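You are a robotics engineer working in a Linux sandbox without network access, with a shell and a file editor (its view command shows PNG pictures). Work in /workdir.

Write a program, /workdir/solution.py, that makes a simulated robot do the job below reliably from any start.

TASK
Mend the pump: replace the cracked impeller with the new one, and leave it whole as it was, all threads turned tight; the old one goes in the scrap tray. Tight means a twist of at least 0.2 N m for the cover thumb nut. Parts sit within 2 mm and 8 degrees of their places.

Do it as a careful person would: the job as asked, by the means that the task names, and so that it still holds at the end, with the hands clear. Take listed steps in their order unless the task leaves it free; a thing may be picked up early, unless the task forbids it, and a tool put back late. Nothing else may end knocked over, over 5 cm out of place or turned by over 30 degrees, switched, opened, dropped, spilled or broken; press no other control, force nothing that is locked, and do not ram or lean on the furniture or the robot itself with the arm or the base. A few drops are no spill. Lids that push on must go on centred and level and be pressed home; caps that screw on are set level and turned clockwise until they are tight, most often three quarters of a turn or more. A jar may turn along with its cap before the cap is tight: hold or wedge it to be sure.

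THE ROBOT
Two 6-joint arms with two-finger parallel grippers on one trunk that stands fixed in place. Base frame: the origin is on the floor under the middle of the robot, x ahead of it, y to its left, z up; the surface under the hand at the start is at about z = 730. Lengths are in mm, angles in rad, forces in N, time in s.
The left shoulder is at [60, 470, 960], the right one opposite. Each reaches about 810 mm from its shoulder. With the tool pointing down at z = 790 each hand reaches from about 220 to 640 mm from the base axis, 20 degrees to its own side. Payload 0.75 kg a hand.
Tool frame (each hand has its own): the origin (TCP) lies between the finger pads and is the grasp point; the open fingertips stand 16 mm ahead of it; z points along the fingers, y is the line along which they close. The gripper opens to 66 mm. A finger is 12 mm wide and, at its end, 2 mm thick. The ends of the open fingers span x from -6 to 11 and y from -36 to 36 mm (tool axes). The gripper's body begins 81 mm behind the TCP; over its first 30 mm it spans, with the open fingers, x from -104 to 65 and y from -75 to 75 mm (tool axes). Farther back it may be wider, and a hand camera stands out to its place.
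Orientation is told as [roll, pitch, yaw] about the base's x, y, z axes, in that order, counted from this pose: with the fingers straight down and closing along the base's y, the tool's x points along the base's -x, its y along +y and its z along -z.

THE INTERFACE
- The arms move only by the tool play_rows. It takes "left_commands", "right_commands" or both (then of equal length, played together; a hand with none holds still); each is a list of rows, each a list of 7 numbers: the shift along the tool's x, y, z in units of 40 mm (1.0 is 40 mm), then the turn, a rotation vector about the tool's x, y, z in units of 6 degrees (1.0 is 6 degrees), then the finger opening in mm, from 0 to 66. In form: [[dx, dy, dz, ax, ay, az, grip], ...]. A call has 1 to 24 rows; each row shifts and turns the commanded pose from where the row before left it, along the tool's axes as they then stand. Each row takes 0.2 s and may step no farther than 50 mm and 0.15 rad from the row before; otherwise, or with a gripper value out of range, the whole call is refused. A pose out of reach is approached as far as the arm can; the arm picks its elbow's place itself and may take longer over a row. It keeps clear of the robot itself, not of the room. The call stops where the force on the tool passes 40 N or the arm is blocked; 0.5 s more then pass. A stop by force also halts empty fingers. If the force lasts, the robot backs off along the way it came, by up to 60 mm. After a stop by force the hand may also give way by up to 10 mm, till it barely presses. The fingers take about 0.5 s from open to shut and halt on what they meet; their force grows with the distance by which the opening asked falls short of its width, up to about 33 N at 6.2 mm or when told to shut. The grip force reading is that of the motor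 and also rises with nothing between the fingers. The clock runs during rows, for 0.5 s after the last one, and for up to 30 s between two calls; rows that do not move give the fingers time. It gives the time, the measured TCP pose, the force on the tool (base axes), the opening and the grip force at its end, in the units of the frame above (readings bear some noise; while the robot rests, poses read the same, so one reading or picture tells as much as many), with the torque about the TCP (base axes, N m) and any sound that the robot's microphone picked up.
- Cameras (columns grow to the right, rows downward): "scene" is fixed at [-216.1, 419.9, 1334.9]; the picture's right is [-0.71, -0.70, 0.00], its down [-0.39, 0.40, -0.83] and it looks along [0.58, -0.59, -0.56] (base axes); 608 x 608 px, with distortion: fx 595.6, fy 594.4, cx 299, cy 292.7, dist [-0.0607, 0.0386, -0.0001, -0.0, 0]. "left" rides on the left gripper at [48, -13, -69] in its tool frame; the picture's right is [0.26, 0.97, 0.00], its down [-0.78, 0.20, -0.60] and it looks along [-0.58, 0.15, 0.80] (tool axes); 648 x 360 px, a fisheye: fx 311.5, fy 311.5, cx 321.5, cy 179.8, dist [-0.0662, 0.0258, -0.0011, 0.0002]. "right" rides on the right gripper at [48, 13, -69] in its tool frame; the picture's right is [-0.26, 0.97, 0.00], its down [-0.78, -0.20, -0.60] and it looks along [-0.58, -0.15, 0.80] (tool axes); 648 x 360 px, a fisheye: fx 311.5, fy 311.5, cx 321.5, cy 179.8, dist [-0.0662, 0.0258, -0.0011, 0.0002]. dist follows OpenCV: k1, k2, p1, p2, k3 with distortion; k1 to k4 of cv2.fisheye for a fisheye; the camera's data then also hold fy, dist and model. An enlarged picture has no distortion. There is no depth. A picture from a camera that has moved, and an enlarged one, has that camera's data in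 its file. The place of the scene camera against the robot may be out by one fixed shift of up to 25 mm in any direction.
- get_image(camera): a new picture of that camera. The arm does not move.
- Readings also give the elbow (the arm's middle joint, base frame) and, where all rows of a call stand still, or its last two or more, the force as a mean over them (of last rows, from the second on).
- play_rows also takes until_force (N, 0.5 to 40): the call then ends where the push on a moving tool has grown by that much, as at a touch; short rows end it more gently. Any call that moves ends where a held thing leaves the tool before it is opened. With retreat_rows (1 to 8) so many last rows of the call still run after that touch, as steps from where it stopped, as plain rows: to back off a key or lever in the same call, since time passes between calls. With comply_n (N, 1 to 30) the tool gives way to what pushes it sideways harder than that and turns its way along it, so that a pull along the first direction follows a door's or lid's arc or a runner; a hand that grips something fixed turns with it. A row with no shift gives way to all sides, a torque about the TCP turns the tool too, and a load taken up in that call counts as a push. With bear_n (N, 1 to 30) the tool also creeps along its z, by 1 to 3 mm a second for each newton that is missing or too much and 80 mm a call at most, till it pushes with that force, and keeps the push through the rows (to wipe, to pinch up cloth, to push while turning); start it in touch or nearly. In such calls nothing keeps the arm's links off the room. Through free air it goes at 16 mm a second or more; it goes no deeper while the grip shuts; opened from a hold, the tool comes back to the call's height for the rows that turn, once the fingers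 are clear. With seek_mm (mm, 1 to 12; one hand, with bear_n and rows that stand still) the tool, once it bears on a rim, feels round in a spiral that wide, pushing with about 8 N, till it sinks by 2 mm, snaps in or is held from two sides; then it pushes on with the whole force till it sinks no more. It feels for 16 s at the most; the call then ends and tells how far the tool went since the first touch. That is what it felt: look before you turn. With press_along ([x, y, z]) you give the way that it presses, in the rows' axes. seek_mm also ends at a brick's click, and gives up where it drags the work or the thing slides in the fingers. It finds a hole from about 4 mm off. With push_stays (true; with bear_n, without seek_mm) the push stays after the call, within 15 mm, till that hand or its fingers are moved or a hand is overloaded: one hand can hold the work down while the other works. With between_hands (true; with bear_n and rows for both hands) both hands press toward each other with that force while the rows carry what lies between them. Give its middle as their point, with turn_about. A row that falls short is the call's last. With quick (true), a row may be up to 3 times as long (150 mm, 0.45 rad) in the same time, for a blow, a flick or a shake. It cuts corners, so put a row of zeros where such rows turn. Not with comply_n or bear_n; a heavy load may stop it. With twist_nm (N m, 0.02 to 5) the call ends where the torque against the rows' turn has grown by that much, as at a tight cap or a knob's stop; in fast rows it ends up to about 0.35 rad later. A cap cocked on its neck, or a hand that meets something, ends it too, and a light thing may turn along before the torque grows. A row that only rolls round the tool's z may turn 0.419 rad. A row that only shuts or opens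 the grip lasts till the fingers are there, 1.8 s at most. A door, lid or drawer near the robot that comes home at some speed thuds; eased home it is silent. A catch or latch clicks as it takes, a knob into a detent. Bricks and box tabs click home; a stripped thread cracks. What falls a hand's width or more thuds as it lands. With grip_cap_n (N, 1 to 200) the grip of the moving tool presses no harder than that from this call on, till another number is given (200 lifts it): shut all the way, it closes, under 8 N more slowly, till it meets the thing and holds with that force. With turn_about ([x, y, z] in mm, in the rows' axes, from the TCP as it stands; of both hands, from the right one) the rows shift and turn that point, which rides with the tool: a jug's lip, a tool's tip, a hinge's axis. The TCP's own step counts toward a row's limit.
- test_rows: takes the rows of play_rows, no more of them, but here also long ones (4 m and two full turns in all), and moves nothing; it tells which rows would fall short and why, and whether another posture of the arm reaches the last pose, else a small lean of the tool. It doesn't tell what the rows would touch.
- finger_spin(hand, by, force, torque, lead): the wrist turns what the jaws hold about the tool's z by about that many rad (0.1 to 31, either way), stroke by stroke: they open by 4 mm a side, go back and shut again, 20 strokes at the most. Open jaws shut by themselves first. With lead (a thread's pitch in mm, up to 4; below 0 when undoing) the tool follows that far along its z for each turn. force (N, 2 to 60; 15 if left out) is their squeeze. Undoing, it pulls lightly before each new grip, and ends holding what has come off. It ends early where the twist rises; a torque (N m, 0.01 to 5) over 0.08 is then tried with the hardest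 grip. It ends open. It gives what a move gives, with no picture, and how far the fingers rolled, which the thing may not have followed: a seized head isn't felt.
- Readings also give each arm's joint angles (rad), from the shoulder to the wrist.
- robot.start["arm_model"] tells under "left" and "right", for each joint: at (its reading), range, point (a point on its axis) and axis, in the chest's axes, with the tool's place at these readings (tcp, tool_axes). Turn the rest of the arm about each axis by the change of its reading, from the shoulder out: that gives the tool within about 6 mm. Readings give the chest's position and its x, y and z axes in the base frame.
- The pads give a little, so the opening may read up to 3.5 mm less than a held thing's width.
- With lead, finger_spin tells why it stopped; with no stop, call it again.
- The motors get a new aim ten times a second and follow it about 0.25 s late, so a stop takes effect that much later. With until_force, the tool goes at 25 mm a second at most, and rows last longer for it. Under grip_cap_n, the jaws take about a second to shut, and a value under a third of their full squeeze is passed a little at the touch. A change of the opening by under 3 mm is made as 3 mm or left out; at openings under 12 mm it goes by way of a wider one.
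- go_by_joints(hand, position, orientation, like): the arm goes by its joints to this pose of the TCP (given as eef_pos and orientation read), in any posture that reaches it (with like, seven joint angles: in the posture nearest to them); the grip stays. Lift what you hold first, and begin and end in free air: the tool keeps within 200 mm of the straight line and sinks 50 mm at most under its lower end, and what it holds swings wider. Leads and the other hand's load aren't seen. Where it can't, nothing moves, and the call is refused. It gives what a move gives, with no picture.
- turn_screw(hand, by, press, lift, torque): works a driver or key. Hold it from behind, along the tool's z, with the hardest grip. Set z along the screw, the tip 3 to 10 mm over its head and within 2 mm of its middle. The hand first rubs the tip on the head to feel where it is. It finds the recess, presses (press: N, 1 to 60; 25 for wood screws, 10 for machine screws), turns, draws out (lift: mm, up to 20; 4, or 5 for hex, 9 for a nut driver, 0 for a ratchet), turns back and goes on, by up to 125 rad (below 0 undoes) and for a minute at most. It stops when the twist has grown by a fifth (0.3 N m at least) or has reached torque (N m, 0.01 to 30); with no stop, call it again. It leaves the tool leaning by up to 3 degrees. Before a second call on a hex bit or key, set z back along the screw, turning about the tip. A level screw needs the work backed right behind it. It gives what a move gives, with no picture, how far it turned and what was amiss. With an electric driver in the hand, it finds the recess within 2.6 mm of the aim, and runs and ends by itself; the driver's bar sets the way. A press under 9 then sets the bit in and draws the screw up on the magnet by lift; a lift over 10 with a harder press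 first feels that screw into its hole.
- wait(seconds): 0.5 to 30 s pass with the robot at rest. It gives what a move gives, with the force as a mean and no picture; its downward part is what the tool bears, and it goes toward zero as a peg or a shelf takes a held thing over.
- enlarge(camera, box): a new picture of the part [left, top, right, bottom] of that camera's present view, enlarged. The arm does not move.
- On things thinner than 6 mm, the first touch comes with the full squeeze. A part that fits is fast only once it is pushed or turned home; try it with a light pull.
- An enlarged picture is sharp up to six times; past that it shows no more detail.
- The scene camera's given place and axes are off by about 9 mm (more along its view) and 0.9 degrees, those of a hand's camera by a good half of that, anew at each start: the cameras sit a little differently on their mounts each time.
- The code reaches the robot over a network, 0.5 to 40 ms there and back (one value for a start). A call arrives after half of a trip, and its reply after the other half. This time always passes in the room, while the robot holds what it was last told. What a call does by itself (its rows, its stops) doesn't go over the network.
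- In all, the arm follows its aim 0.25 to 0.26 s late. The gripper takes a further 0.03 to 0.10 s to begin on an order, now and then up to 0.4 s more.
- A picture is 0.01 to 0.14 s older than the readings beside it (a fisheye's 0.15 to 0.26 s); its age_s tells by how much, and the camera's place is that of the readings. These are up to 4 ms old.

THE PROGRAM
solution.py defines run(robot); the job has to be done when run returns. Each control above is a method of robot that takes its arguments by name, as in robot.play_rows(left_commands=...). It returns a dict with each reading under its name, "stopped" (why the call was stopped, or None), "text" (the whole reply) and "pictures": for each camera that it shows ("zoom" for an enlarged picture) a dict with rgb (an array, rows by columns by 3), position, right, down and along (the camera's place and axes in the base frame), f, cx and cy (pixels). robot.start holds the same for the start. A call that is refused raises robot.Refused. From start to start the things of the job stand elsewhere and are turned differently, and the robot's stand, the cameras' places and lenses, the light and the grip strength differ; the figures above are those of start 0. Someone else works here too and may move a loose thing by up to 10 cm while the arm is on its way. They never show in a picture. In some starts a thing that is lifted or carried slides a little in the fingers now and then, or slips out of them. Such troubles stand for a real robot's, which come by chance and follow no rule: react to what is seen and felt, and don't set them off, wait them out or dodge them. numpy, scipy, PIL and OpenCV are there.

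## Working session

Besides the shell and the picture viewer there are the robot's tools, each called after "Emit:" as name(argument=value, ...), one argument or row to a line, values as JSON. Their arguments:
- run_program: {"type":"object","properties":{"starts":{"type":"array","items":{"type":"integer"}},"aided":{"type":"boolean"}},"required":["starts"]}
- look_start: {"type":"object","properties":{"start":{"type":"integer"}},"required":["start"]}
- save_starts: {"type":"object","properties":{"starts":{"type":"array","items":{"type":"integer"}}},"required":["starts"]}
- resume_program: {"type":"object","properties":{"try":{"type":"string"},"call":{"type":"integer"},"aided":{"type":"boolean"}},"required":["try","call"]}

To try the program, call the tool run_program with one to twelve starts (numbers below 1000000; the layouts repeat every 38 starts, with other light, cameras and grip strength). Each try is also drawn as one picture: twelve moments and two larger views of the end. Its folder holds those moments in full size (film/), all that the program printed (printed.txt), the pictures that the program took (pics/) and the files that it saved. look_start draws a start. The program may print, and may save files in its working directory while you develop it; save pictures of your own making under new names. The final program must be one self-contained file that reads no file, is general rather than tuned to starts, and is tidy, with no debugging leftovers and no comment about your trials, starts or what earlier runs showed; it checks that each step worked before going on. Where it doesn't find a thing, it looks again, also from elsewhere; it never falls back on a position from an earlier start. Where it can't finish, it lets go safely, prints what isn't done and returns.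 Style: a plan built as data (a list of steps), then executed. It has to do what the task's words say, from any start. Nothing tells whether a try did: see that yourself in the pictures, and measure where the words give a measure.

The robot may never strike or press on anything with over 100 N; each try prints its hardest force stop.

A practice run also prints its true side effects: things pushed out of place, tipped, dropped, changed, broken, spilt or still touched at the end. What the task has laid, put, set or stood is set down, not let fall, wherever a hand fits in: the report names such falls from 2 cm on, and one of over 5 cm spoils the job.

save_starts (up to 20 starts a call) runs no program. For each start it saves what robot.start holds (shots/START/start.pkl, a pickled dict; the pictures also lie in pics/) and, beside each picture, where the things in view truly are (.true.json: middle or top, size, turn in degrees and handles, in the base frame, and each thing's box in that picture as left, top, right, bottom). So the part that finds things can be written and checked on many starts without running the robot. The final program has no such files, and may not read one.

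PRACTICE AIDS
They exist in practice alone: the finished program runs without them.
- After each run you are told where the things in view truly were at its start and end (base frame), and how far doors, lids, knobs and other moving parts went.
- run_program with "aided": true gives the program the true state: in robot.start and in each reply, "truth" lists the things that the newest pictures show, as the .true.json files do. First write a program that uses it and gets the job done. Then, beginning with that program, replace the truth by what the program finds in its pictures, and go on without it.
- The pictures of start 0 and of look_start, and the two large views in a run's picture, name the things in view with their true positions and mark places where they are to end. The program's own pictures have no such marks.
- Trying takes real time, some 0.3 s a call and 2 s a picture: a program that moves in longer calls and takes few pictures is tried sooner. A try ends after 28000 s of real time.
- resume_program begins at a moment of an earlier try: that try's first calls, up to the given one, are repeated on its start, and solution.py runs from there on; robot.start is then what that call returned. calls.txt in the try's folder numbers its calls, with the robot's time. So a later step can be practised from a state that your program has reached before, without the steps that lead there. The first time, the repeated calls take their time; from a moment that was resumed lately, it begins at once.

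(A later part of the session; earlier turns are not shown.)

```bash
cd /workdir; cat src/f_scene.py
```

```text
# ---------------------------------------------------------------- what is where

TRAVEL_Z = 846.0
PLATFORM = upright((-320, 0, BENCH)), [Box(500, 900, 1, 105)]
LEAFLET = [Box(100, 400, 1, 250, (300, 0, 0))]     # kept free behind the pump, in its frame
WORK_PLACE = np.array([400.0, 20.0, BENCH])
WORK_AREA = np.array([(195, -380), (650, 420)])
NEAR_PUMP = np.array([(-320, -320), (150, 280)])    # where a dropped part is looked for
PERCH = spread((5, 5, 8), (10, 10, 0))    # the play of a thing that doesn't lie flat


class Scene:
    """The things of the job, where they are thought to be, and the ways of finding that out."""

    def __init__(self, robot):
        self.robot = robot
        self.arms = [Arm(robot, "left"), Arm(robot, "right")]
        self.pump, self.cover, self.tray = pump_body(), pump_cover(), scrap_tray()
        self.old, self.new = impeller("cracked impeller", DARK, 200), impeller("new impeller", BLUE, 4)
        self.nuts = [thumb_nut("left thumb nut", 1), thumb_nut("right thumb nut", -1)]
        self.things = [self.pump, self.cover, self.tray, self.old, self.new, *self.nuts]
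        for thing in self.things:
            thing.pose = upright(WORK_PLACE)
        for part in [self.old, self.cover, *self.nuts]:
            part.seated, part.pose = True, self.seat_of(part)

    def seat_of(self, part, yaw=0.0):
        return self.pump.pose @ upright(part.seat.place, yaw)

    def holder(self, thing):
        return next((arm for arm in self.arms if arm.held is thing), None)

    def members(self, thing):
        """A thing and the parts that sit in it."""
        return [thing] + [part for part in self.things if part.seated and thing is self.pump]

    def solids(self, thing):
        solids = list(thing.solids)
        for part in self.members(thing)[1:]:
            if not (self.cover.seated and part in (self.old, self.new)):
                solids += placed(part.solids, inv(thing.pose) @ part.pose)
        return solids

    def put_at(self, thing, pose):
        change = pose @ inv(thing.pose)
        for member in self.members(thing):
            member.pose, member.lost = change @ member.pose, False

    def seat(self, part, pose):
        """Note that a part sits in the pump. A nut stands 1 mm higher for each turn that it lacks."""
        local = inv(self.seat_of(part)) @ pose
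        part.seated, part.lost = True, False
        part.pose = self.seat_of(part, yaw_of(local) if part.period < np.pi else np.pi * (local[0, 0] < 0))
        self.wind(part, np.clip(local[2, 3], 0, part.seat.rest) * 2 * np.pi)

    def wind(self, part, undone):
        part.undone = undone
        part.pose = upright(self.seat_of(part)[:3, 3] + UP * np.clip(undone / (2 * np.pi), 0, part.seat.rest),
                            yaw_of(part.pose))

    def in_seat(self, part, pose):
        x, y, z = (inv(self.seat_of(part)) @ pose)[:3, 3]
        return np.hypot(x, y) < 3.5 and -2.5 < z < part.seat.rest + 2.5 and tilt_of(pose) < 0.1

    def lose(self, thing, why):
        """Give up a thing's place, so that it is looked for anew."""
        thing.handled |= thing.seated
        thing.lost, thing.seated, thing.misses = True, False, (*thing.misses, thing.pose[:3, 3])
        raise Trouble(f"the {thing} {why}")

    def backdrop(self, arm, thing):
        """What else the arm's camera has before it."""
        rest = [other for other in self.things if not (other.lost or other in self.members(thing) or self.holder(other))]
        load = [arm.load()] if arm.held not in (None, thing) else []
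        return [arm.fingers(), *load, *[(other.solids, inv(arm.camera) @ other.pose) for other in rest]]

    # ---- moving about

    def aloft(self, arm, tool):
        """The pose, raised till the hand and its load pass over everything."""
        points = hand_points(arm.grip)
        if arm.held:
            points = np.vstack([points, carry(arm.hold, arm.held.points)])
        return arm.eased(raised(tool, max(TRAVEL_Z - carry(tool, points)[:, 2].min(), 0)))

    def rise(self, arm):
        goal = self.aloft(arm, arm.pose)
        if goal[2, 3] > arm.pose[2, 3] + 3:
            arm.step(goal, stride=20)

    def rest(self, arm):
        goal = pointing_down((280, np.sign(arm.shoulder[1]) * 380, 1050), 0)
        if np.linalg.norm(goal[:3, 3] - arm.pose[:3, 3]) > 60:
            self.rise(arm)
            arm.step(goal)

    def travel(self, arm, goal):
        """Go over everything to a pose, with the other arm out of the way."""
        self.rest(self.arms[arm is self.arms[0]])
        if np.linalg.norm(arm.miss(goal, (0, 0, 0)) * (1, 1, 0, 60, 60, 60)) > 10:
            self.rise(arm)
            above = self.aloft(arm, goal)
            if above[2, 3] > goal[2, 3] + 3:
                arm.step(above)
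        arm.step(goal, stride=20 if goal[2, 3] < arm.pose[2, 3] - 3 and arm.pose[2, 3] < 920 else 40)

    def view(self, arm, point, height, swing=0.0):
        """Bring the camera so high over a point, looking at it past the open fingers or beside the load."""
        yaw = arm.azimuth(point) + swing
        if arm.held:
            tools = [pointing_down(point, yaw) @ frame((0.3 * height - 48, side * 0.55 * height, 69 - height))
                     for side in (-1, 1)]
        else:
            arm.grip, tools = 66.0, [pointing_down(point, yaw) @ frame((0.3 * height - 48, 0, 69 - height))]
        self.travel(arm, self.aloft(arm, min(tools, key=arm.stretch)))

    # ---- seeing

    def look(self, arm):
        """Take a picture; check by it how the load is held and, if the pump shows, where the arm is."""
        picture = arm.look()
        if arm.held:
            self.check_hold(arm, picture)
        if not self.pump.lost:
            fit = arm.sight(picture, self.solids(self.pump), self.pump.pose, self.backdrop(arm, self.pump))
            picture.has_pump = fit.sure
            report(self, arm, picture, fit, 'pump', picture.has_pump)  #D
            if picture.has_pump:
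                arm.learn(fit)
        return picture

    def check_hold(self, arm, picture):
        """Find how the held thing sits between the fingers; it may have slid and tipped."""
        thing = arm.held
        if arm.empty:
            raise Trouble(f"the {thing} has slipped out of the fingers")
        (solids, guess), about = arm.load(), inv(arm.hold) @ frame(thing.pad)
        others = self.backdrop(arm, thing)
        fit = Fit(picture, solids, guess, spread((2, 0.4, 2), (1, 3, 3)), others, about, (12, 8, 5, 3, 2))
        if fit.support < 0.72:
            starts = [slid(picture, solids, guess @ about @ nudge([0, 0, z, 0, tilt, 0]) @ inv(about), others, 10)
                      for z in (-8, -4, 0, 4, 8, 12) for tilt in (-0.3, -0.1, 0.1, 0.3)]
            for _, start in sorted(starts, key=lambda start: start[0])[-4:]:
                other = Fit(picture, solids, guess, spread((4, 0.6, 8), (4, 12, 8)), others, about, start=start)
                if other.support > fit.support + 0.06:
                    fit = other
        report_hold(self, arm, picture, fit)  #D
        if fit.good:
            arm.hold = arm.mount @ fit.pose

    def guesses(self, arm, picture, thing, area):
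        """Groups of poses that a thing may have. What has been handled may have fallen over, or onto the pump."""
        depth = depth_of(picture, self.backdrop(arm, thing))

        def turns(place, period):
            yaws = wrap(np.arange(0, period + 0.01, 0.26), period or 1)
            return [upright(place, yaw_of(thing.pose) + yaw) for yaw in yaws]

        grounds = [(BENCH, area, 4)]
        if thing.handled:
            near = np.clip(area, *(self.pump.pose[:2, 3] + NEAR_PUMP))
            grounds = [(BENCH, near, 4), (BENCH + FLANGE_Z + 5 * self.cover.seated, around(self.pump.pose[:, 3], 66), 2)]
            for height in np.linspace(0, thing.seat.entry, 3):
                yield turns(self.seat_of(thing)[:3, 3] + UP * height, thing.period)
        for attitude in thing.attitudes if thing.handled else thing.attitudes[:1]:
            period = 2 * np.pi if 0 < attitude.tilt < np.pi else thing.period
            for level, area, count in grounds:
                marks = [mark for mark in attitude.marks if level == BENCH or mark[4] > 0]
                for place in islice(likely_places(picture, arm.camera, depth, marks, area, level), count):
                    if level == BENCH or gap(place[None] - UP * 10, self.pump.pose, self.pump.bulk) < 0:
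                        yield turns(place, period) @ thing.lying(attitude)

    def match(self, arm, picture, thing, pose, play, start=None):
        """Fit a loose thing as lying flat, or as perched on something if that fits clearly better."""
        solids, others = self.solids(thing), self.backdrop(arm, thing)
        fit = arm.sight(picture, solids, pose, others, play, start)
        if not thing.handled or (fit.support > 0.75 and not on_pump(pose)):
            return fit
        start = inv(arm.camera) @ pose if start is None else start
        fits = [arm.sight(picture, solids, raised(pose, lift), others, np.hypot(play, PERCH),
                          frame(-lift * unit(start[:3, 3])) @ start) for lift in (0, 18)]
        least = fit.support + (0 if on_pump(pose) else 0.1)
        fits = [other for other in fits if other.good and other.support > least and not self.sunk(thing, other.place)]
        return max(fits, key=lambda other: other.merit, default=fit)

    def sunk(self, thing, pose):
        """Whether a thing in this pose would be inside the bench, its seat or another thing."""
        ground = self.seat_of(thing)[2, 3] if on_pump(pose) else BENCH
        return carry(pose, thing.points)[:, 2].min() < ground - 2.5

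    def sightings(self, arm, picture, thing, area=WORK_AREA, leads=()):
        """The fits of a thing in an area, or near poses that it has seemed to have; the best first."""
        solids, others, fits = self.solids(thing), self.backdrop(arm, thing), []
        twins = [nut.pose for nut in self.nuts if thing in self.nuts and not (nut is thing or nut.lost or self.holder(nut))]
        for poses in (*leads, *self.guesses(arm, picture, thing, area)):
            starts = [slid(picture, solids, inv(arm.camera) @ pose, others, 12) for pose in poses]
            best = np.argmax([score for score, _ in starts])
            fit = self.match(arm, picture, thing, poses[best], spread((15, 15, 0.3), (0.2, 0.2, 15)), starts[best][1])
            report(self, arm, picture, fit, f'spot {thing} {poses[best][:3, 3].round()}', fit.sure)  #D
            if fit.good and colours_agree(picture, solids, fit.pose, others):
                fits += [fit] if all(np.hypot(*(fit.place - twin)[:2, 3]) > 20 for twin in twins) else []
        return sorted(fits, key=lambda fit: -fit.merit * (1 if tilt_of(fit.place) < 0.6 else 0.8))

    def accept(self, arm, thing, fit):
        self.put_at(thing, arm.learn(fit))
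        if thing.handled and self.in_seat(thing, thing.pose):
            self.seat(thing, thing.pose)

    def spot(self, arm, picture, thing, area=WORK_AREA, least=0.0, leads=()):
        """Note where a thing is if the picture shows that for sure."""
        fits = [fit for fit in self.sightings(arm, picture, thing, area, leads) if fit.sure and fit.support > least]
        if fits:
            self.accept(arm, thing, fits[0])
        return bool(fits)

    def resight(self, arm, thing):
        """Take a new look at a thing that is expected under the hand."""
        picture = self.look(arm)
        if thing.seated:
            if not picture.has_pump:
                self.lose(thing, "doesn't show in the pump")
            return
        fit = self.match(arm, picture, thing, thing.pose, spread((3, 3, 0.3), (0.2, 0.2, 5)))
        report(self, arm, picture, fit, f'resight {thing}', fit.sure)  #D
        if fit.support < 0.7 or not fit.sure:
            others = [other for other in self.sightings(arm, picture, thing, around(thing.pose[:, 3], 150)) if other.sure]
            if others and (others[0].support > fit.support + 0.1 or not fit.good):
                fit = others[0]
        if not (fit.good or (thing.handled and fit.support > 0.35 and fit.seen > 100)):
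            self.lose(thing, "is not where it was")
        self.accept(arm, thing, fit)

    def has_left(self, arm, picture, thing):
        """Whether what little shows of a thing says that it isn't in its place any more."""
        fit = arm.sight(picture, thing.solids, thing.pose, self.backdrop(arm, thing), spread((2, 2, 0.3), (0.2, 0.2, 2)))
        report(self, arm, picture, fit, f'still {thing}', fit.support > 0.45)  #D
        return fit.seen > 20 and fit.support < 0.45

    def nearest(self, point, free=False):
        busy = [arm for arm in self.arms if arm.held and not free]
        return min(busy or self.arms, key=lambda arm: np.linalg.norm(point - arm.shoulder))

    def find(self, thing):
        """Look for a lost thing where it was last, round about that, and then over the whole bench."""
        if not thing.lost:
            return
        last = np.r_[thing.pose[:2, 3], BENCH]
        views = [(last, 250, swing) for swing in (0, 1.4, -1.4)] if np.any(last != WORK_PLACE) else []
        wide = [WORK_PLACE + (x, y, 0) for x in (-110, 70) for y in (140, -140)]
        wide.sort(key=lambda point: np.linalg.norm(point - last))
        views += [(point, height, swing) for height, swing in ((350, 0.5), (240, -1.2)) for point in wide]
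        for point, height, swing in views:
            arm, picture = self.inspect(point, height, swing)
            for fit in self.sightings(arm, picture, thing)[:3]:
                place = fit.place[:3, 3]
                if sum(np.linalg.norm(place - miss) < 20 for miss in thing.misses) < 2:
                    closer = self.inspect(carry(fit.place, UP * thing.attitudes[0].waist), 170, swing / 2)
                    if self.spot(*closer, thing, around(place, 50), 0.68 * thing.handled, [[fit.place]]):
                        return
                    thing.misses += (place,)
        thing.misses = ()
        raise Trouble(f"the {thing} can't be found")

    def inspect(self, point, height, swing=0.0, arm=None):
        """A picture of a point from so high over it, but short of the leaflet, with the arm that took it."""
        arm, point = arm or self.nearest(point), np.minimum(point, (self.pump.pose[0, 3] + 70, np.inf, np.inf))
        self.view(arm, point, height, swing * np.sign(arm.shoulder[1]))
        return arm, self.look(arm)

    def calibrate(self, arm):
        """Learn an arm's errors from views of the pump."""
        sightings = 0
        for height, swing in ((170, 0.0), (140, 1.0), (150, -1.0), (220, 0.5)):
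            _, picture = self.inspect(carry(self.pump.pose, UP * FLANGE_Z), height, swing, arm)
            for thing in (self.new, self.tray):
                if thing.lost:
                    self.spot(arm, picture, thing, least=0.75)
            sightings += picture.has_pump
            if sightings == 2:
                return
        raise Trouble("the pump can't be made out")

    def survey(self):
        for arm in self.arms:
            picture = Picture(self.robot.start["pictures"][arm.name])
            if not arm.find_mount(picture):
                self.rest(arm)
                picture = arm.look()
                if not arm.find_mount(picture):
                    raise Trouble(f"the {arm.name} camera can't make out its fingers")
            if self.pump.lost:
                self.spot(arm, picture, self.pump)
        self.find(self.pump)
        self.pump.lost = True
        arm, picture = self.inspect(carry(self.pump.pose, UP * FLANGE_Z), 190)
        if not self.spot(arm, picture, self.pump, around(self.pump.pose[:, 3], 100)):
            raise Trouble("the pump can't be made out")
        yaw = wrap(yaw_of(self.pump.pose), np.pi)
        self.put_at(self.pump, upright((*self.pump.pose[:2, 3], BENCH), yaw if abs(yaw) > 0.2 else 0.0))
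        for arm in sorted(self.arms, key=lambda other: other is not arm):
            self.calibrate(arm)
        self.find(self.new)
        self.find(self.tray)
```

```bash
cd /workdir; cat src/g_job.py src/h_plan.py
```

```text
# ---------------------------------------------------------------- the work

FREE_BENCH = (-160, -280), (80, 220)   # corners of the room round the pump, in its frame
SPARE_OPENING = 16.0
STEEPEST = 0.7              # the lean at which the hand's body still clears the bench
LONGEST_SLIDE = 15.0        # of a thing that is still in the fingers
GRASP_WITHIN = spread((0.8, 0.8, 1.2), 1)
SEAT_WITHIN = spread((0.45, 0.45, 1.5), (0.7, 0.7, 0.5))
THREAD = 6 * 2 * np.pi      # the turn from tight to free; a turn is 1 mm
SNUG, TIGHT = 0.22, 0.32    # N m at the wrist


class Job(Scene):
    """Choosing how to handle the things, and handling them."""

    # ---- choosing

    def strain(self, arm, tools, thing, limit=np.inf):
        """How awkward it is to handle a thing in each of these tool poses; infinite where it can't be done."""
        high = tools.copy()
        high[:, 2, 3] = np.maximum(tools[:, 2, 3], TRAVEL_Z + thing.attitudes[0].waist + 11)
        stretch = np.maximum(arm.stretch(tools), arm.stretch(high))
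        costs = (np.maximum(stretch - 545, 0) / 15) ** 2 + 0.2 * arm.wrist(tools)[1] ** 2 + 84 * (1 + tools[:, 2, 2])
        able = (costs < limit) & (tilt_of(tools) > np.pi - STEEPEST) & (np.abs(tools[:, 2, 1]) < 0.25)
        able[able] = arm.reaches(tools[able]) & arm.reaches(high[able])
        costs[~able] = np.inf
        if able.any():
            room = self.room(hand_points(thing.width + SPARE_OPENING), tools[able], thing)
            costs[able] += np.where(room < 0, np.inf, np.maximum(25 - room, 0) ** 2 / 40 + np.maximum(4 - room, 0) * 99)
        return costs

    def room(self, points, poses, thing):
        """How far the points, carried to each of the poses, are from everything but the thing."""
        points = carry_each(poses, points)
        bodies = [(other.pose, other.bulk) for other in self.things
                  if not (other is thing or other.lost or self.holder(other))]
        return np.min([gap(points, pose, bulk) for pose, bulk in [PLATFORM, (self.pump.pose, LEAFLET), *bodies]], 0)

    def choose(self, thing, targets, costs):
        """The best arm, hold and target for a thing, or None."""
        holder, least, best = self.holder(thing), np.inf, None
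        grasps = [(0.0, holder, holder.hold)] if holder else []
        for arm in [] if holder else self.arms:
            holds = thing.holds(thing.attitude)
            strains = self.strain(arm, thing.pose @ np.linalg.inv(holds), thing)
            grasps += [(cost, arm, hold) for cost, hold in zip(strains, holds)]
        for cost, arm, hold in sorted(grasps, key=lambda grasp: grasp[0]):
            if cost + np.min(costs) >= least:
                break
            with np.errstate(invalid="ignore"):
                totals = cost + costs + self.strain(arm, targets @ inv(hold), thing, least - cost - costs)
            if totals.min() < least:
                least, best = totals.min(), (arm, hold, targets[totals.argmin()])
        say('choose', thing, least, best and (best[0].name, pose_text(best[2]), 'leans', np.pi - tilt_of(np.array([thing.pose, best[2]]) @ inv(best[1]))))  #D
        return best

    def bare_places(self, thing, shared):
        """Poses on the free bench near the pump, with their costs. shared: both hands are to reach them."""
        step, margin = (45, 30) if thing.fallen else (15, 10)
        places = [(x, y, 0) for x in range(-140, 90, step) for y in range(-240, 220, step)]
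        poses = np.array([upright(place, yaw) for place in places for yaw in YAWS[::2]])
        points = carry(thing.lying(thing.attitude), thing.points)
        poses = poses[inside(carry_each(poses, points), FREE_BENCH).all(1)]
        costs, poses = np.linalg.norm(poses[:, :3, 3], axis=1) / 80, self.pump.pose @ poses
        room = self.room(points, poses, thing)
        costs += np.maximum(30 - room, 0) ** 2 / 60
        for arm in self.arms:
            costs += arm.loose * np.linalg.norm(poses[:, :2, 3] - arm.pose[:2, 3], axis=1) / 10
        for arm in self.arms if shared else ():
            costs += (np.maximum(np.linalg.norm(poses[:, :2, 3] - arm.shoulder[:2], axis=1) - 540, 0) / 10) ** 2
        poses, costs = poses[room > margin], costs[room > margin]
        return self.stages(thing, poses, costs) if thing.fallen else (poses, costs)

    def stages(self, thing, places, costs):
        """Poses on these places that leave a fallen thing nearer upright, or else easier to take by its top."""
        now, poses, totals = thing.attitudes.index(thing.attitude), [], []
        spins = YAWS[::2] if thing.attitude.tilt == np.pi else [0.0]
        for attitude in thing.attitudes[now - 1:now + 1]:
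            onward = np.min([self.strain(arm, places @ thing.lying(attitude) @ inv(hold), thing) for arm in self.arms
                             for hold in thing.holds(attitude)[-2:]], 0) if attitude.tilt else 0.0
            for extra in (0.0, 0.13, 0.26, 0.39):
                poses += [places @ thing.lying(attitude, extra) @ upright((0, 0, 0), spin) for spin in spins]
                totals += [costs + np.minimum(onward, 99) + 100 * (attitude.tilt + extra)] * len(spins)
        return np.vstack(poses), np.concatenate(totals)

    def turning(self, nut):
        """The arm that turns a nut, how far it falls short of doing so upright, and half a stroke."""
        arm = self.nearest(nut.pose[:3, 3], free=True)
        stretch = arm.stretch(raised(self.seat_of(nut) @ inv(nut.hold(0, 0)), 30))
        return (arm, 0.0, FULL_ROLL) if stretch < FULL_STRETCH else (arm, stretch - FULL_STRETCH + 8, 0.7)

    def nut_grasp(self, nut, roll):
        """The tool's pose on a nut that is on its stud: the higher the nut, the deeper it lies in the fingers."""
        arm, short, _ = self.turning(nut)
        seat = self.seat_of(nut)[:3, 3]
        lean = np.arcsin(short / (WRIST + nut.pad[2]) / np.cos(roll)) if short else 0.0
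        hold = nut.hold(arm.azimuth(seat) + roll, lean)
        return frame((seat + nut.pose[:3, 3]) / 2 + UP) @ inv(hold)

    # ---- taking and putting

    def approach(self, arm, thing, hold):
        """Bring the open fingers round a thing, looking on the way."""
        for height in (60 - 40 * (np.pi - tilt_of(thing.pose @ inv(hold))), 22):
            expected = thing.pose
            arm.grip = thing.width + SPARE_OPENING
            self.travel(arm, arm.eased(raised(thing.pose @ inv(hold), height)))
            self.resight(arm, thing)
            if np.linalg.norm(six_of(inv(expected) @ thing.pose) / spread(15, 20)) > 1:
                raise Moved
        arm.step(thing.pose @ inv(hold), stride=8)
        arm.settle(thing.pose @ inv(hold), GRASP_WITHIN)

    def grip(self, arm, thing):
        thing.handled = True
        arm.squeeze(0, grip_cap_n=thing.grip_force)
        if thing.grip_force < 10:
            arm.note(self.robot.wait(seconds=1.5))
        say('grip', thing, brief(arm))  #D
        if not (-9 if thing.soft else -4) < arm.opening - thing.width < 2.5:
            self.lose(thing, "isn't between the fingers")
        thing.misses = ()

    def take(self, arm, thing):
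        """Lift a gripped thing clear, and see how it is held."""
        hold = inv(arm.pose) @ thing.pose
        arm.held, arm.hold = thing, frame((0, -carry(hold, UP * thing.attitude.waist)[1], 0)) @ hold
        clear, thing.seated = thing.seat.entry + 8 if on_pump(thing.pose) else 12, False
        arm.step(raised(arm.pose, clear), stride=4, free=False)
        self.rise(arm)
        self.look(arm)

    def pick(self, thing, targets, costs=0.0):
        """Get a thing into a hand that can bring it to one of the targets; tell the arm and that target."""
        for _ in range(8):
            choice = self.choose(thing, targets, costs)
            if choice is None:
                return None
            arm, hold, target = choice
            if arm.held:
                return arm, target
            with suppress(Moved):
                self.approach(arm, thing, hold)
                self.grip(arm, thing)
                self.take(arm, thing)
        raise Trouble(f"the {thing} can't be picked up")

    def fetch(self, thing, targets, firmly=False):
        """As pick, but a thing that its hand can't bring there, or holds too loosely, is set down and taken anew."""
        self.find(thing)
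        for _ in range(4):
            choice = self.pick(thing, targets)
            if choice and not (firmly and choice[0].loose):
                return choice
            self.lay_aside(thing, shared=not choice)
        raise Trouble(f"no hand can bring the {thing} there")

    def release(self, arm):
        """Open the fingers and draw them up."""
        thing = arm.held
        thing.pose = arm.pose @ arm.hold
        arm.held = None
        arm.squeeze(thing.width + SPARE_OPENING, grip_cap_n=200)
        arm.step(arm.eased(raised(arm.pose, 35)), stride=10)

    def set_down(self, arm, target, into=None):
        """Lower the held thing till it stands, let go and see that it stands there."""
        thing = arm.held
        self.travel(arm, raised(target, 25) @ inv(arm.hold))
        picture = self.look(arm)
        if into and self.has_left(arm, picture, into):
            raise Moved
        arm.step(raised(target, 5) @ inv(arm.hold), stride=8)
        arm.step(raised(target, -3) @ inv(arm.hold), stride=3, free=False)
        say('down', thing, self.height_over(arm, target), brief(arm))  #D
        if self.height_over(arm, target) > LONGEST_SLIDE:
            raise Trouble(f"something is in the way of the {thing}")
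        self.release(arm)
        thing.pose = thing.settled(BENCH + (TRAY_FLOOR if into else 0))
        self.resight(arm, thing)

    def lay_aside(self, thing, shared=False):
        """Stand a thing on the free bench. One that has fallen over is turned upright, stage by stage."""
        self.find(thing)
        for _ in range(8):
            fallen = thing.fallen
            choice = self.pick(thing, *self.bare_places(thing, shared))
            if choice:
                self.set_down(*choice)
                if not thing.fallen:
                    return
            elif thing.fallen == fallen and not self.holder(thing):
                self.lose(thing, "lies where no hand can take it")
        raise Trouble(f"the {thing} can't be laid aside")

    def scrap(self, thing):
        """Set a thing down in the tray."""
        tray, places = self.tray, np.array([upright((0, 0, TRAY_FLOOR), yaw) for yaw in YAWS])
        for _ in range(5):
            self.find(tray)
            self.find(thing)
            middle = carry(inv(tray.pose) @ thing.pose, UP * 15)
            if not self.holder(thing) and np.all(np.abs(middle) < (45, 35, 35)):
                return
            arm, _ = self.fetch(thing, tray.pose @ places)
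            self.view(arm, tray.pose[:3, 3], 220)
            self.resight(arm, tray)
            with suppress(Moved):
                self.set_down(*self.fetch(thing, tray.pose @ places), into=tray)
        raise Trouble(f"the {thing} isn't in the tray")

    # ---- fitting

    def height_over(self, arm, target):
        return (arm.pose @ arm.hold)[2, 3] - target[2, 3]

    def enter(self, arm, target):
        """Line the held part up just over its guide and sink it; tell whether the guide has taken it."""
        entry = arm.held.seat.entry
        arm.step(raised(target, entry + 5) @ inv(arm.hold), stride=5)
        arm.settle(raised(target, entry) @ inv(arm.hold), SEAT_WITHIN, arm.hold[:3, 3], short=4)
        for depth in (4.5, 6.5):
            arm.sink(self.height_over(arm, target) - entry + depth)
            say('  sink', six_of(inv(target) @ arm.pose @ arm.hold) / spread(1, 1), truth_of(arm.held), brief(arm))  #D
            if self.height_over(arm, target) < entry - 2:
                return True
        return False

    def lower(self, arm, target):
        """Feel down the guide in short steps; tell whether the held part gets to the end of it."""
        stalls, rest = 0, arm.held.seat.rest
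        while stalls < 2 and self.height_over(arm, target) > rest + 0.5:
            before = self.height_over(arm, target)
            arm.step(raised(target, max(before - 6, rest - 3) - 2 * stalls) @ inv(arm.hold), stride=3, free=False)
            stalls = stalls + 1 if before - self.height_over(arm, target) < 1.5 else 0
            say('  lower', six_of(inv(target) @ arm.pose @ arm.hold) / spread(1, 1), truth_of(arm.held), brief(arm))  #D
        return self.height_over(arm, target) < rest + 2.5

    def insert(self, arm, target):
        """Bring the held part onto its guide and down it, trying a little to each side if it catches."""
        part = arm.held
        seat = part.seat
        if part is self.cover:
            above = raised(target, seat.entry + 20) @ inv(arm.hold)
            self.travel(arm, arm.eased(min((above @ frame((0, y, 0)) for y in (-60, 60)), key=arm.stretch)))
            self.look(arm)
        self.travel(arm, raised(target, seat.entry + 14) @ inv(arm.hold))
        for x, y in ((0, 0), (0, 0), (0, 0), (1, 0), (-1, 0), (0, 1), (0, -1), (1, 1), (-1, -1), (1, -1), (-1, 1)):
            self.look(arm)
            aim = frame((x, y, 0)) @ target
            if self.enter(arm, aim) and self.lower(arm, aim):
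                return
            arm.step(raised(arm.pose, seat.entry + 12 - self.height_over(arm, target)), stride=4, free=False)
        raise Trouble(f"the {part} doesn't go on")

    def fit(self, part):
        """Put a part on its shaft or studs."""
        self.find(part)
        if part.seated:
            return
        targets = np.array([self.seat_of(part, yaw) for yaw in np.arange(0, 6.28, part.seat.period)])
        arm, target = self.fetch(part, targets, firmly=True)
        self.insert(arm, target)
        self.release(arm)
        self.seat(part, raised(target, part.seat.rest))
        self.check_seated(arm, part)

    def check_seated(self, arm, part):
        """See that a part is in its seat, from other sides too if need be, and tell how high it stands there."""
        for swing in (None, 1.0, -1.0):
            picture = self.inspect(carry(part.pose, UP * 20), 120, swing, arm)[1] if swing else self.look(arm)
            others = self.backdrop(arm, part)
            fit = arm.sight(picture, part.solids, part.pose, others, spread((1, 1, 2), (1, 1, 3)))
            report(self, arm, picture, fit, f'seated {part} {six_of(inv(part.pose) @ fit.place) / spread(1, 1)}', fit.good)  #D
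            if fit.good and self.in_seat(part, fit.place) and colours_agree(picture, part.solids, fit.pose, others):
                return fit.place[2, 3] - self.seat_of(part)[2, 3]
        self.lose(part, "doesn't show in its seat")

    # ---- the nuts

    def twirl(self, nut, angle):
        """Turn the hand that is at a nut about the stud."""
        arm, short, _ = self.turning(nut)
        if short:
            arm.swing(angle, nut.pad)
        else:
            arm.spin(angle)

    def regrip(self, arm, nut, start, roll):
        """Let go of a nut, turn the hand back from one roll to another and grip again."""
        arm.squeeze(nut.width + SPARE_OPENING)
        self.twirl(nut, start - roll)
        arm.settle(self.nut_grasp(nut, start), spread((1.3, 1.3, 1.7), 1.5))
        self.grip(arm, nut)

    def reach_nut(self, arm, nut, roll):
        self.approach(arm, nut, inv(self.nut_grasp(nut, roll)) @ nut.pose)
        self.grip(arm, nut)

    def comes_off(self, arm, nut):
        """Pull lightly at a nut, and tell whether it follows."""
        gripped = arm.pose
        for _ in range(2):
            arm.step(raised(arm.pose, 13), stride=3, free=False)
            rise = arm.pose[2, 3] - gripped[2, 3]
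            say('pull', rise, truth_of(nut), brief(arm))  #D
            if rise > 5.5:
                nut.pose = raised(nut.pose, rise)
                return True
        arm.step(gripped, stride=3, free=False)
        return False

    def unscrew(self, nut):
        """Turn a nut back till a light pull lifts it off."""
        arm, _, half = self.turning(nut)
        self.reach_nut(arm, nut, -half)
        for _ in range(int(THREAD / half)):
            self.twirl(nut, 2 * half)
            if arm.twist > -SNUG:
                self.wind(nut, nut.undone + 2 * half)
            say('stroke', nut.undone / 6.283, arm.twist, truth_of(nut), brief(arm))  #D
            if nut.undone > THREAD + 2.5 and arm.opening > nut.width - 2.7 and self.comes_off(arm, nut):
                return self.take(arm, nut)
            self.regrip(arm, nut, -half, half)
        raise Trouble(f"the {nut} doesn't come off")

    def take_off(self, nut):
        self.find(nut)
        if nut.seated:
            self.unscrew(nut)
        self.lay_aside(nut)

    @staticmethod
    def feels_tight(twists):
        """Whether the twists of the last pulls show a tight nut; the fingers slip on its knurl soon after."""
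        snug = np.array(twists) > SNUG
        return (snug[-4:].sum() >= 2 and max(twists[-4:-1]) > TIGHT) or snug[-12:].sum() >= 7

    def screw_on(self, nut):
        """Turn a nut down, the last of the way in short pulls, till it feels tight and is seen to be down."""
        self.fit(nut)
        arm, _, half = self.turning(nut)
        self.reach_nut(arm, nut, half)
        roll, twists = half, [0.0]
        while not self.feels_tight(twists) and nut.undone > -np.pi:
            if roll < 0.15 - half:
                self.regrip(arm, nut, half, roll)
                roll = half
            angle = min(roll + half, max(nut.undone - 3.5, 0.15 if twists[-1] > SNUG else 0.35))
            self.twirl(nut, -angle)
            roll -= angle
            twists.append(arm.twist)
            self.wind(nut, nut.undone - angle)
            say('screw', nut.undone / 6.283, arm.twist, truth_of(nut), brief(arm))  #D
        arm.squeeze(nut.width + SPARE_OPENING)
        arm.step(arm.eased(raised(arm.pose, 35)), stride=10)
        self.wind(nut, 0.0)
        height = self.check_seated(arm, nut)
        if height > 0.9 or not self.feels_tight(twists):
            self.wind(nut, height * 2 * np.pi)
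            raise Trouble(f"the {nut} isn't tight yet")

    # ---- ending

    def clear_hands(self):
        for arm in self.arms:
            self.rest(arm)

    def give_up(self):
        """Set down whatever is still held, and move the hands clear."""
        self.recover()
        for arm in self.arms:
            if arm.held:
                self.lay_aside(arm.held)
        self.clear_hands()

    def recover(self):
        """After a trouble: see what is still held, let go of the rest, and lift the hands."""
        for arm in self.arms:
            arm.note(self.robot.wait(seconds=1.5))
            if arm.held and arm.empty:
                arm.held.lost, arm.held.pose, arm.held = True, arm.pose @ arm.hold, None
            if not arm.held and arm.grip < 10:
                arm.squeeze(arm.opening + 12, grip_cap_n=200)
            self.rise(arm)
# ---------------------------------------------------------------- the plan

TRIES = 10
REPEATS = 3                 # how often a step may meet the very same trouble


def make_plan(job):
    """The steps: what each is to bring about, the method that does it, and its arguments."""
    plan = [("find the pump, the new impeller and the scrap tray", job.survey)]
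    plan += [(f"unscrew the {nut} and lay it aside", job.take_off, nut) for nut in job.nuts]
    plan += [("lay the cover aside", job.lay_aside, job.cover),
             ("put the cracked impeller in the scrap tray", job.scrap, job.old),
             ("fit the new impeller", job.fit, job.new),
             ("fit the cover", job.fit, job.cover)]
    plan += [(f"screw the {nut} on tight", job.screw_on, nut) for nut in job.nuts]
    return plan + [("move the hands clear", job.clear_hands)]


def attempt(job, aim, method, *arguments):
    """Do a step, again and again if it meets trouble; tell whether it was done."""
    troubles = []
    while len(troubles) < TRIES and all(troubles.count(trouble) <= REPEATS for trouble in troubles):
        try:
            if troubles:
                job.recover()
            method(*arguments)
            return True
        except (Trouble, job.robot.Refused) as trouble:
            troubles.append(str(trouble))
            print(f"Trying to {aim}: {trouble}.")
            say('TROUBLE', aim, trouble)  #D
    return False


def run(robot):
    robot = dev_robot(robot)  #D
    job = Job(robot)
    plan = make_plan(job)
    plan = dev_plan(job, plan)  #D
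    while plan and attempt(job, *plan[0]):
        dev_done(job, plan)  #D
        plan.pop(0)
    if plan:
        attempt(job, "let go safely", job.give_up)
        print("Not done: " + "; ".join(step[0] for step in plan) + ".")
    else:
        print("The pump is mended.")
```

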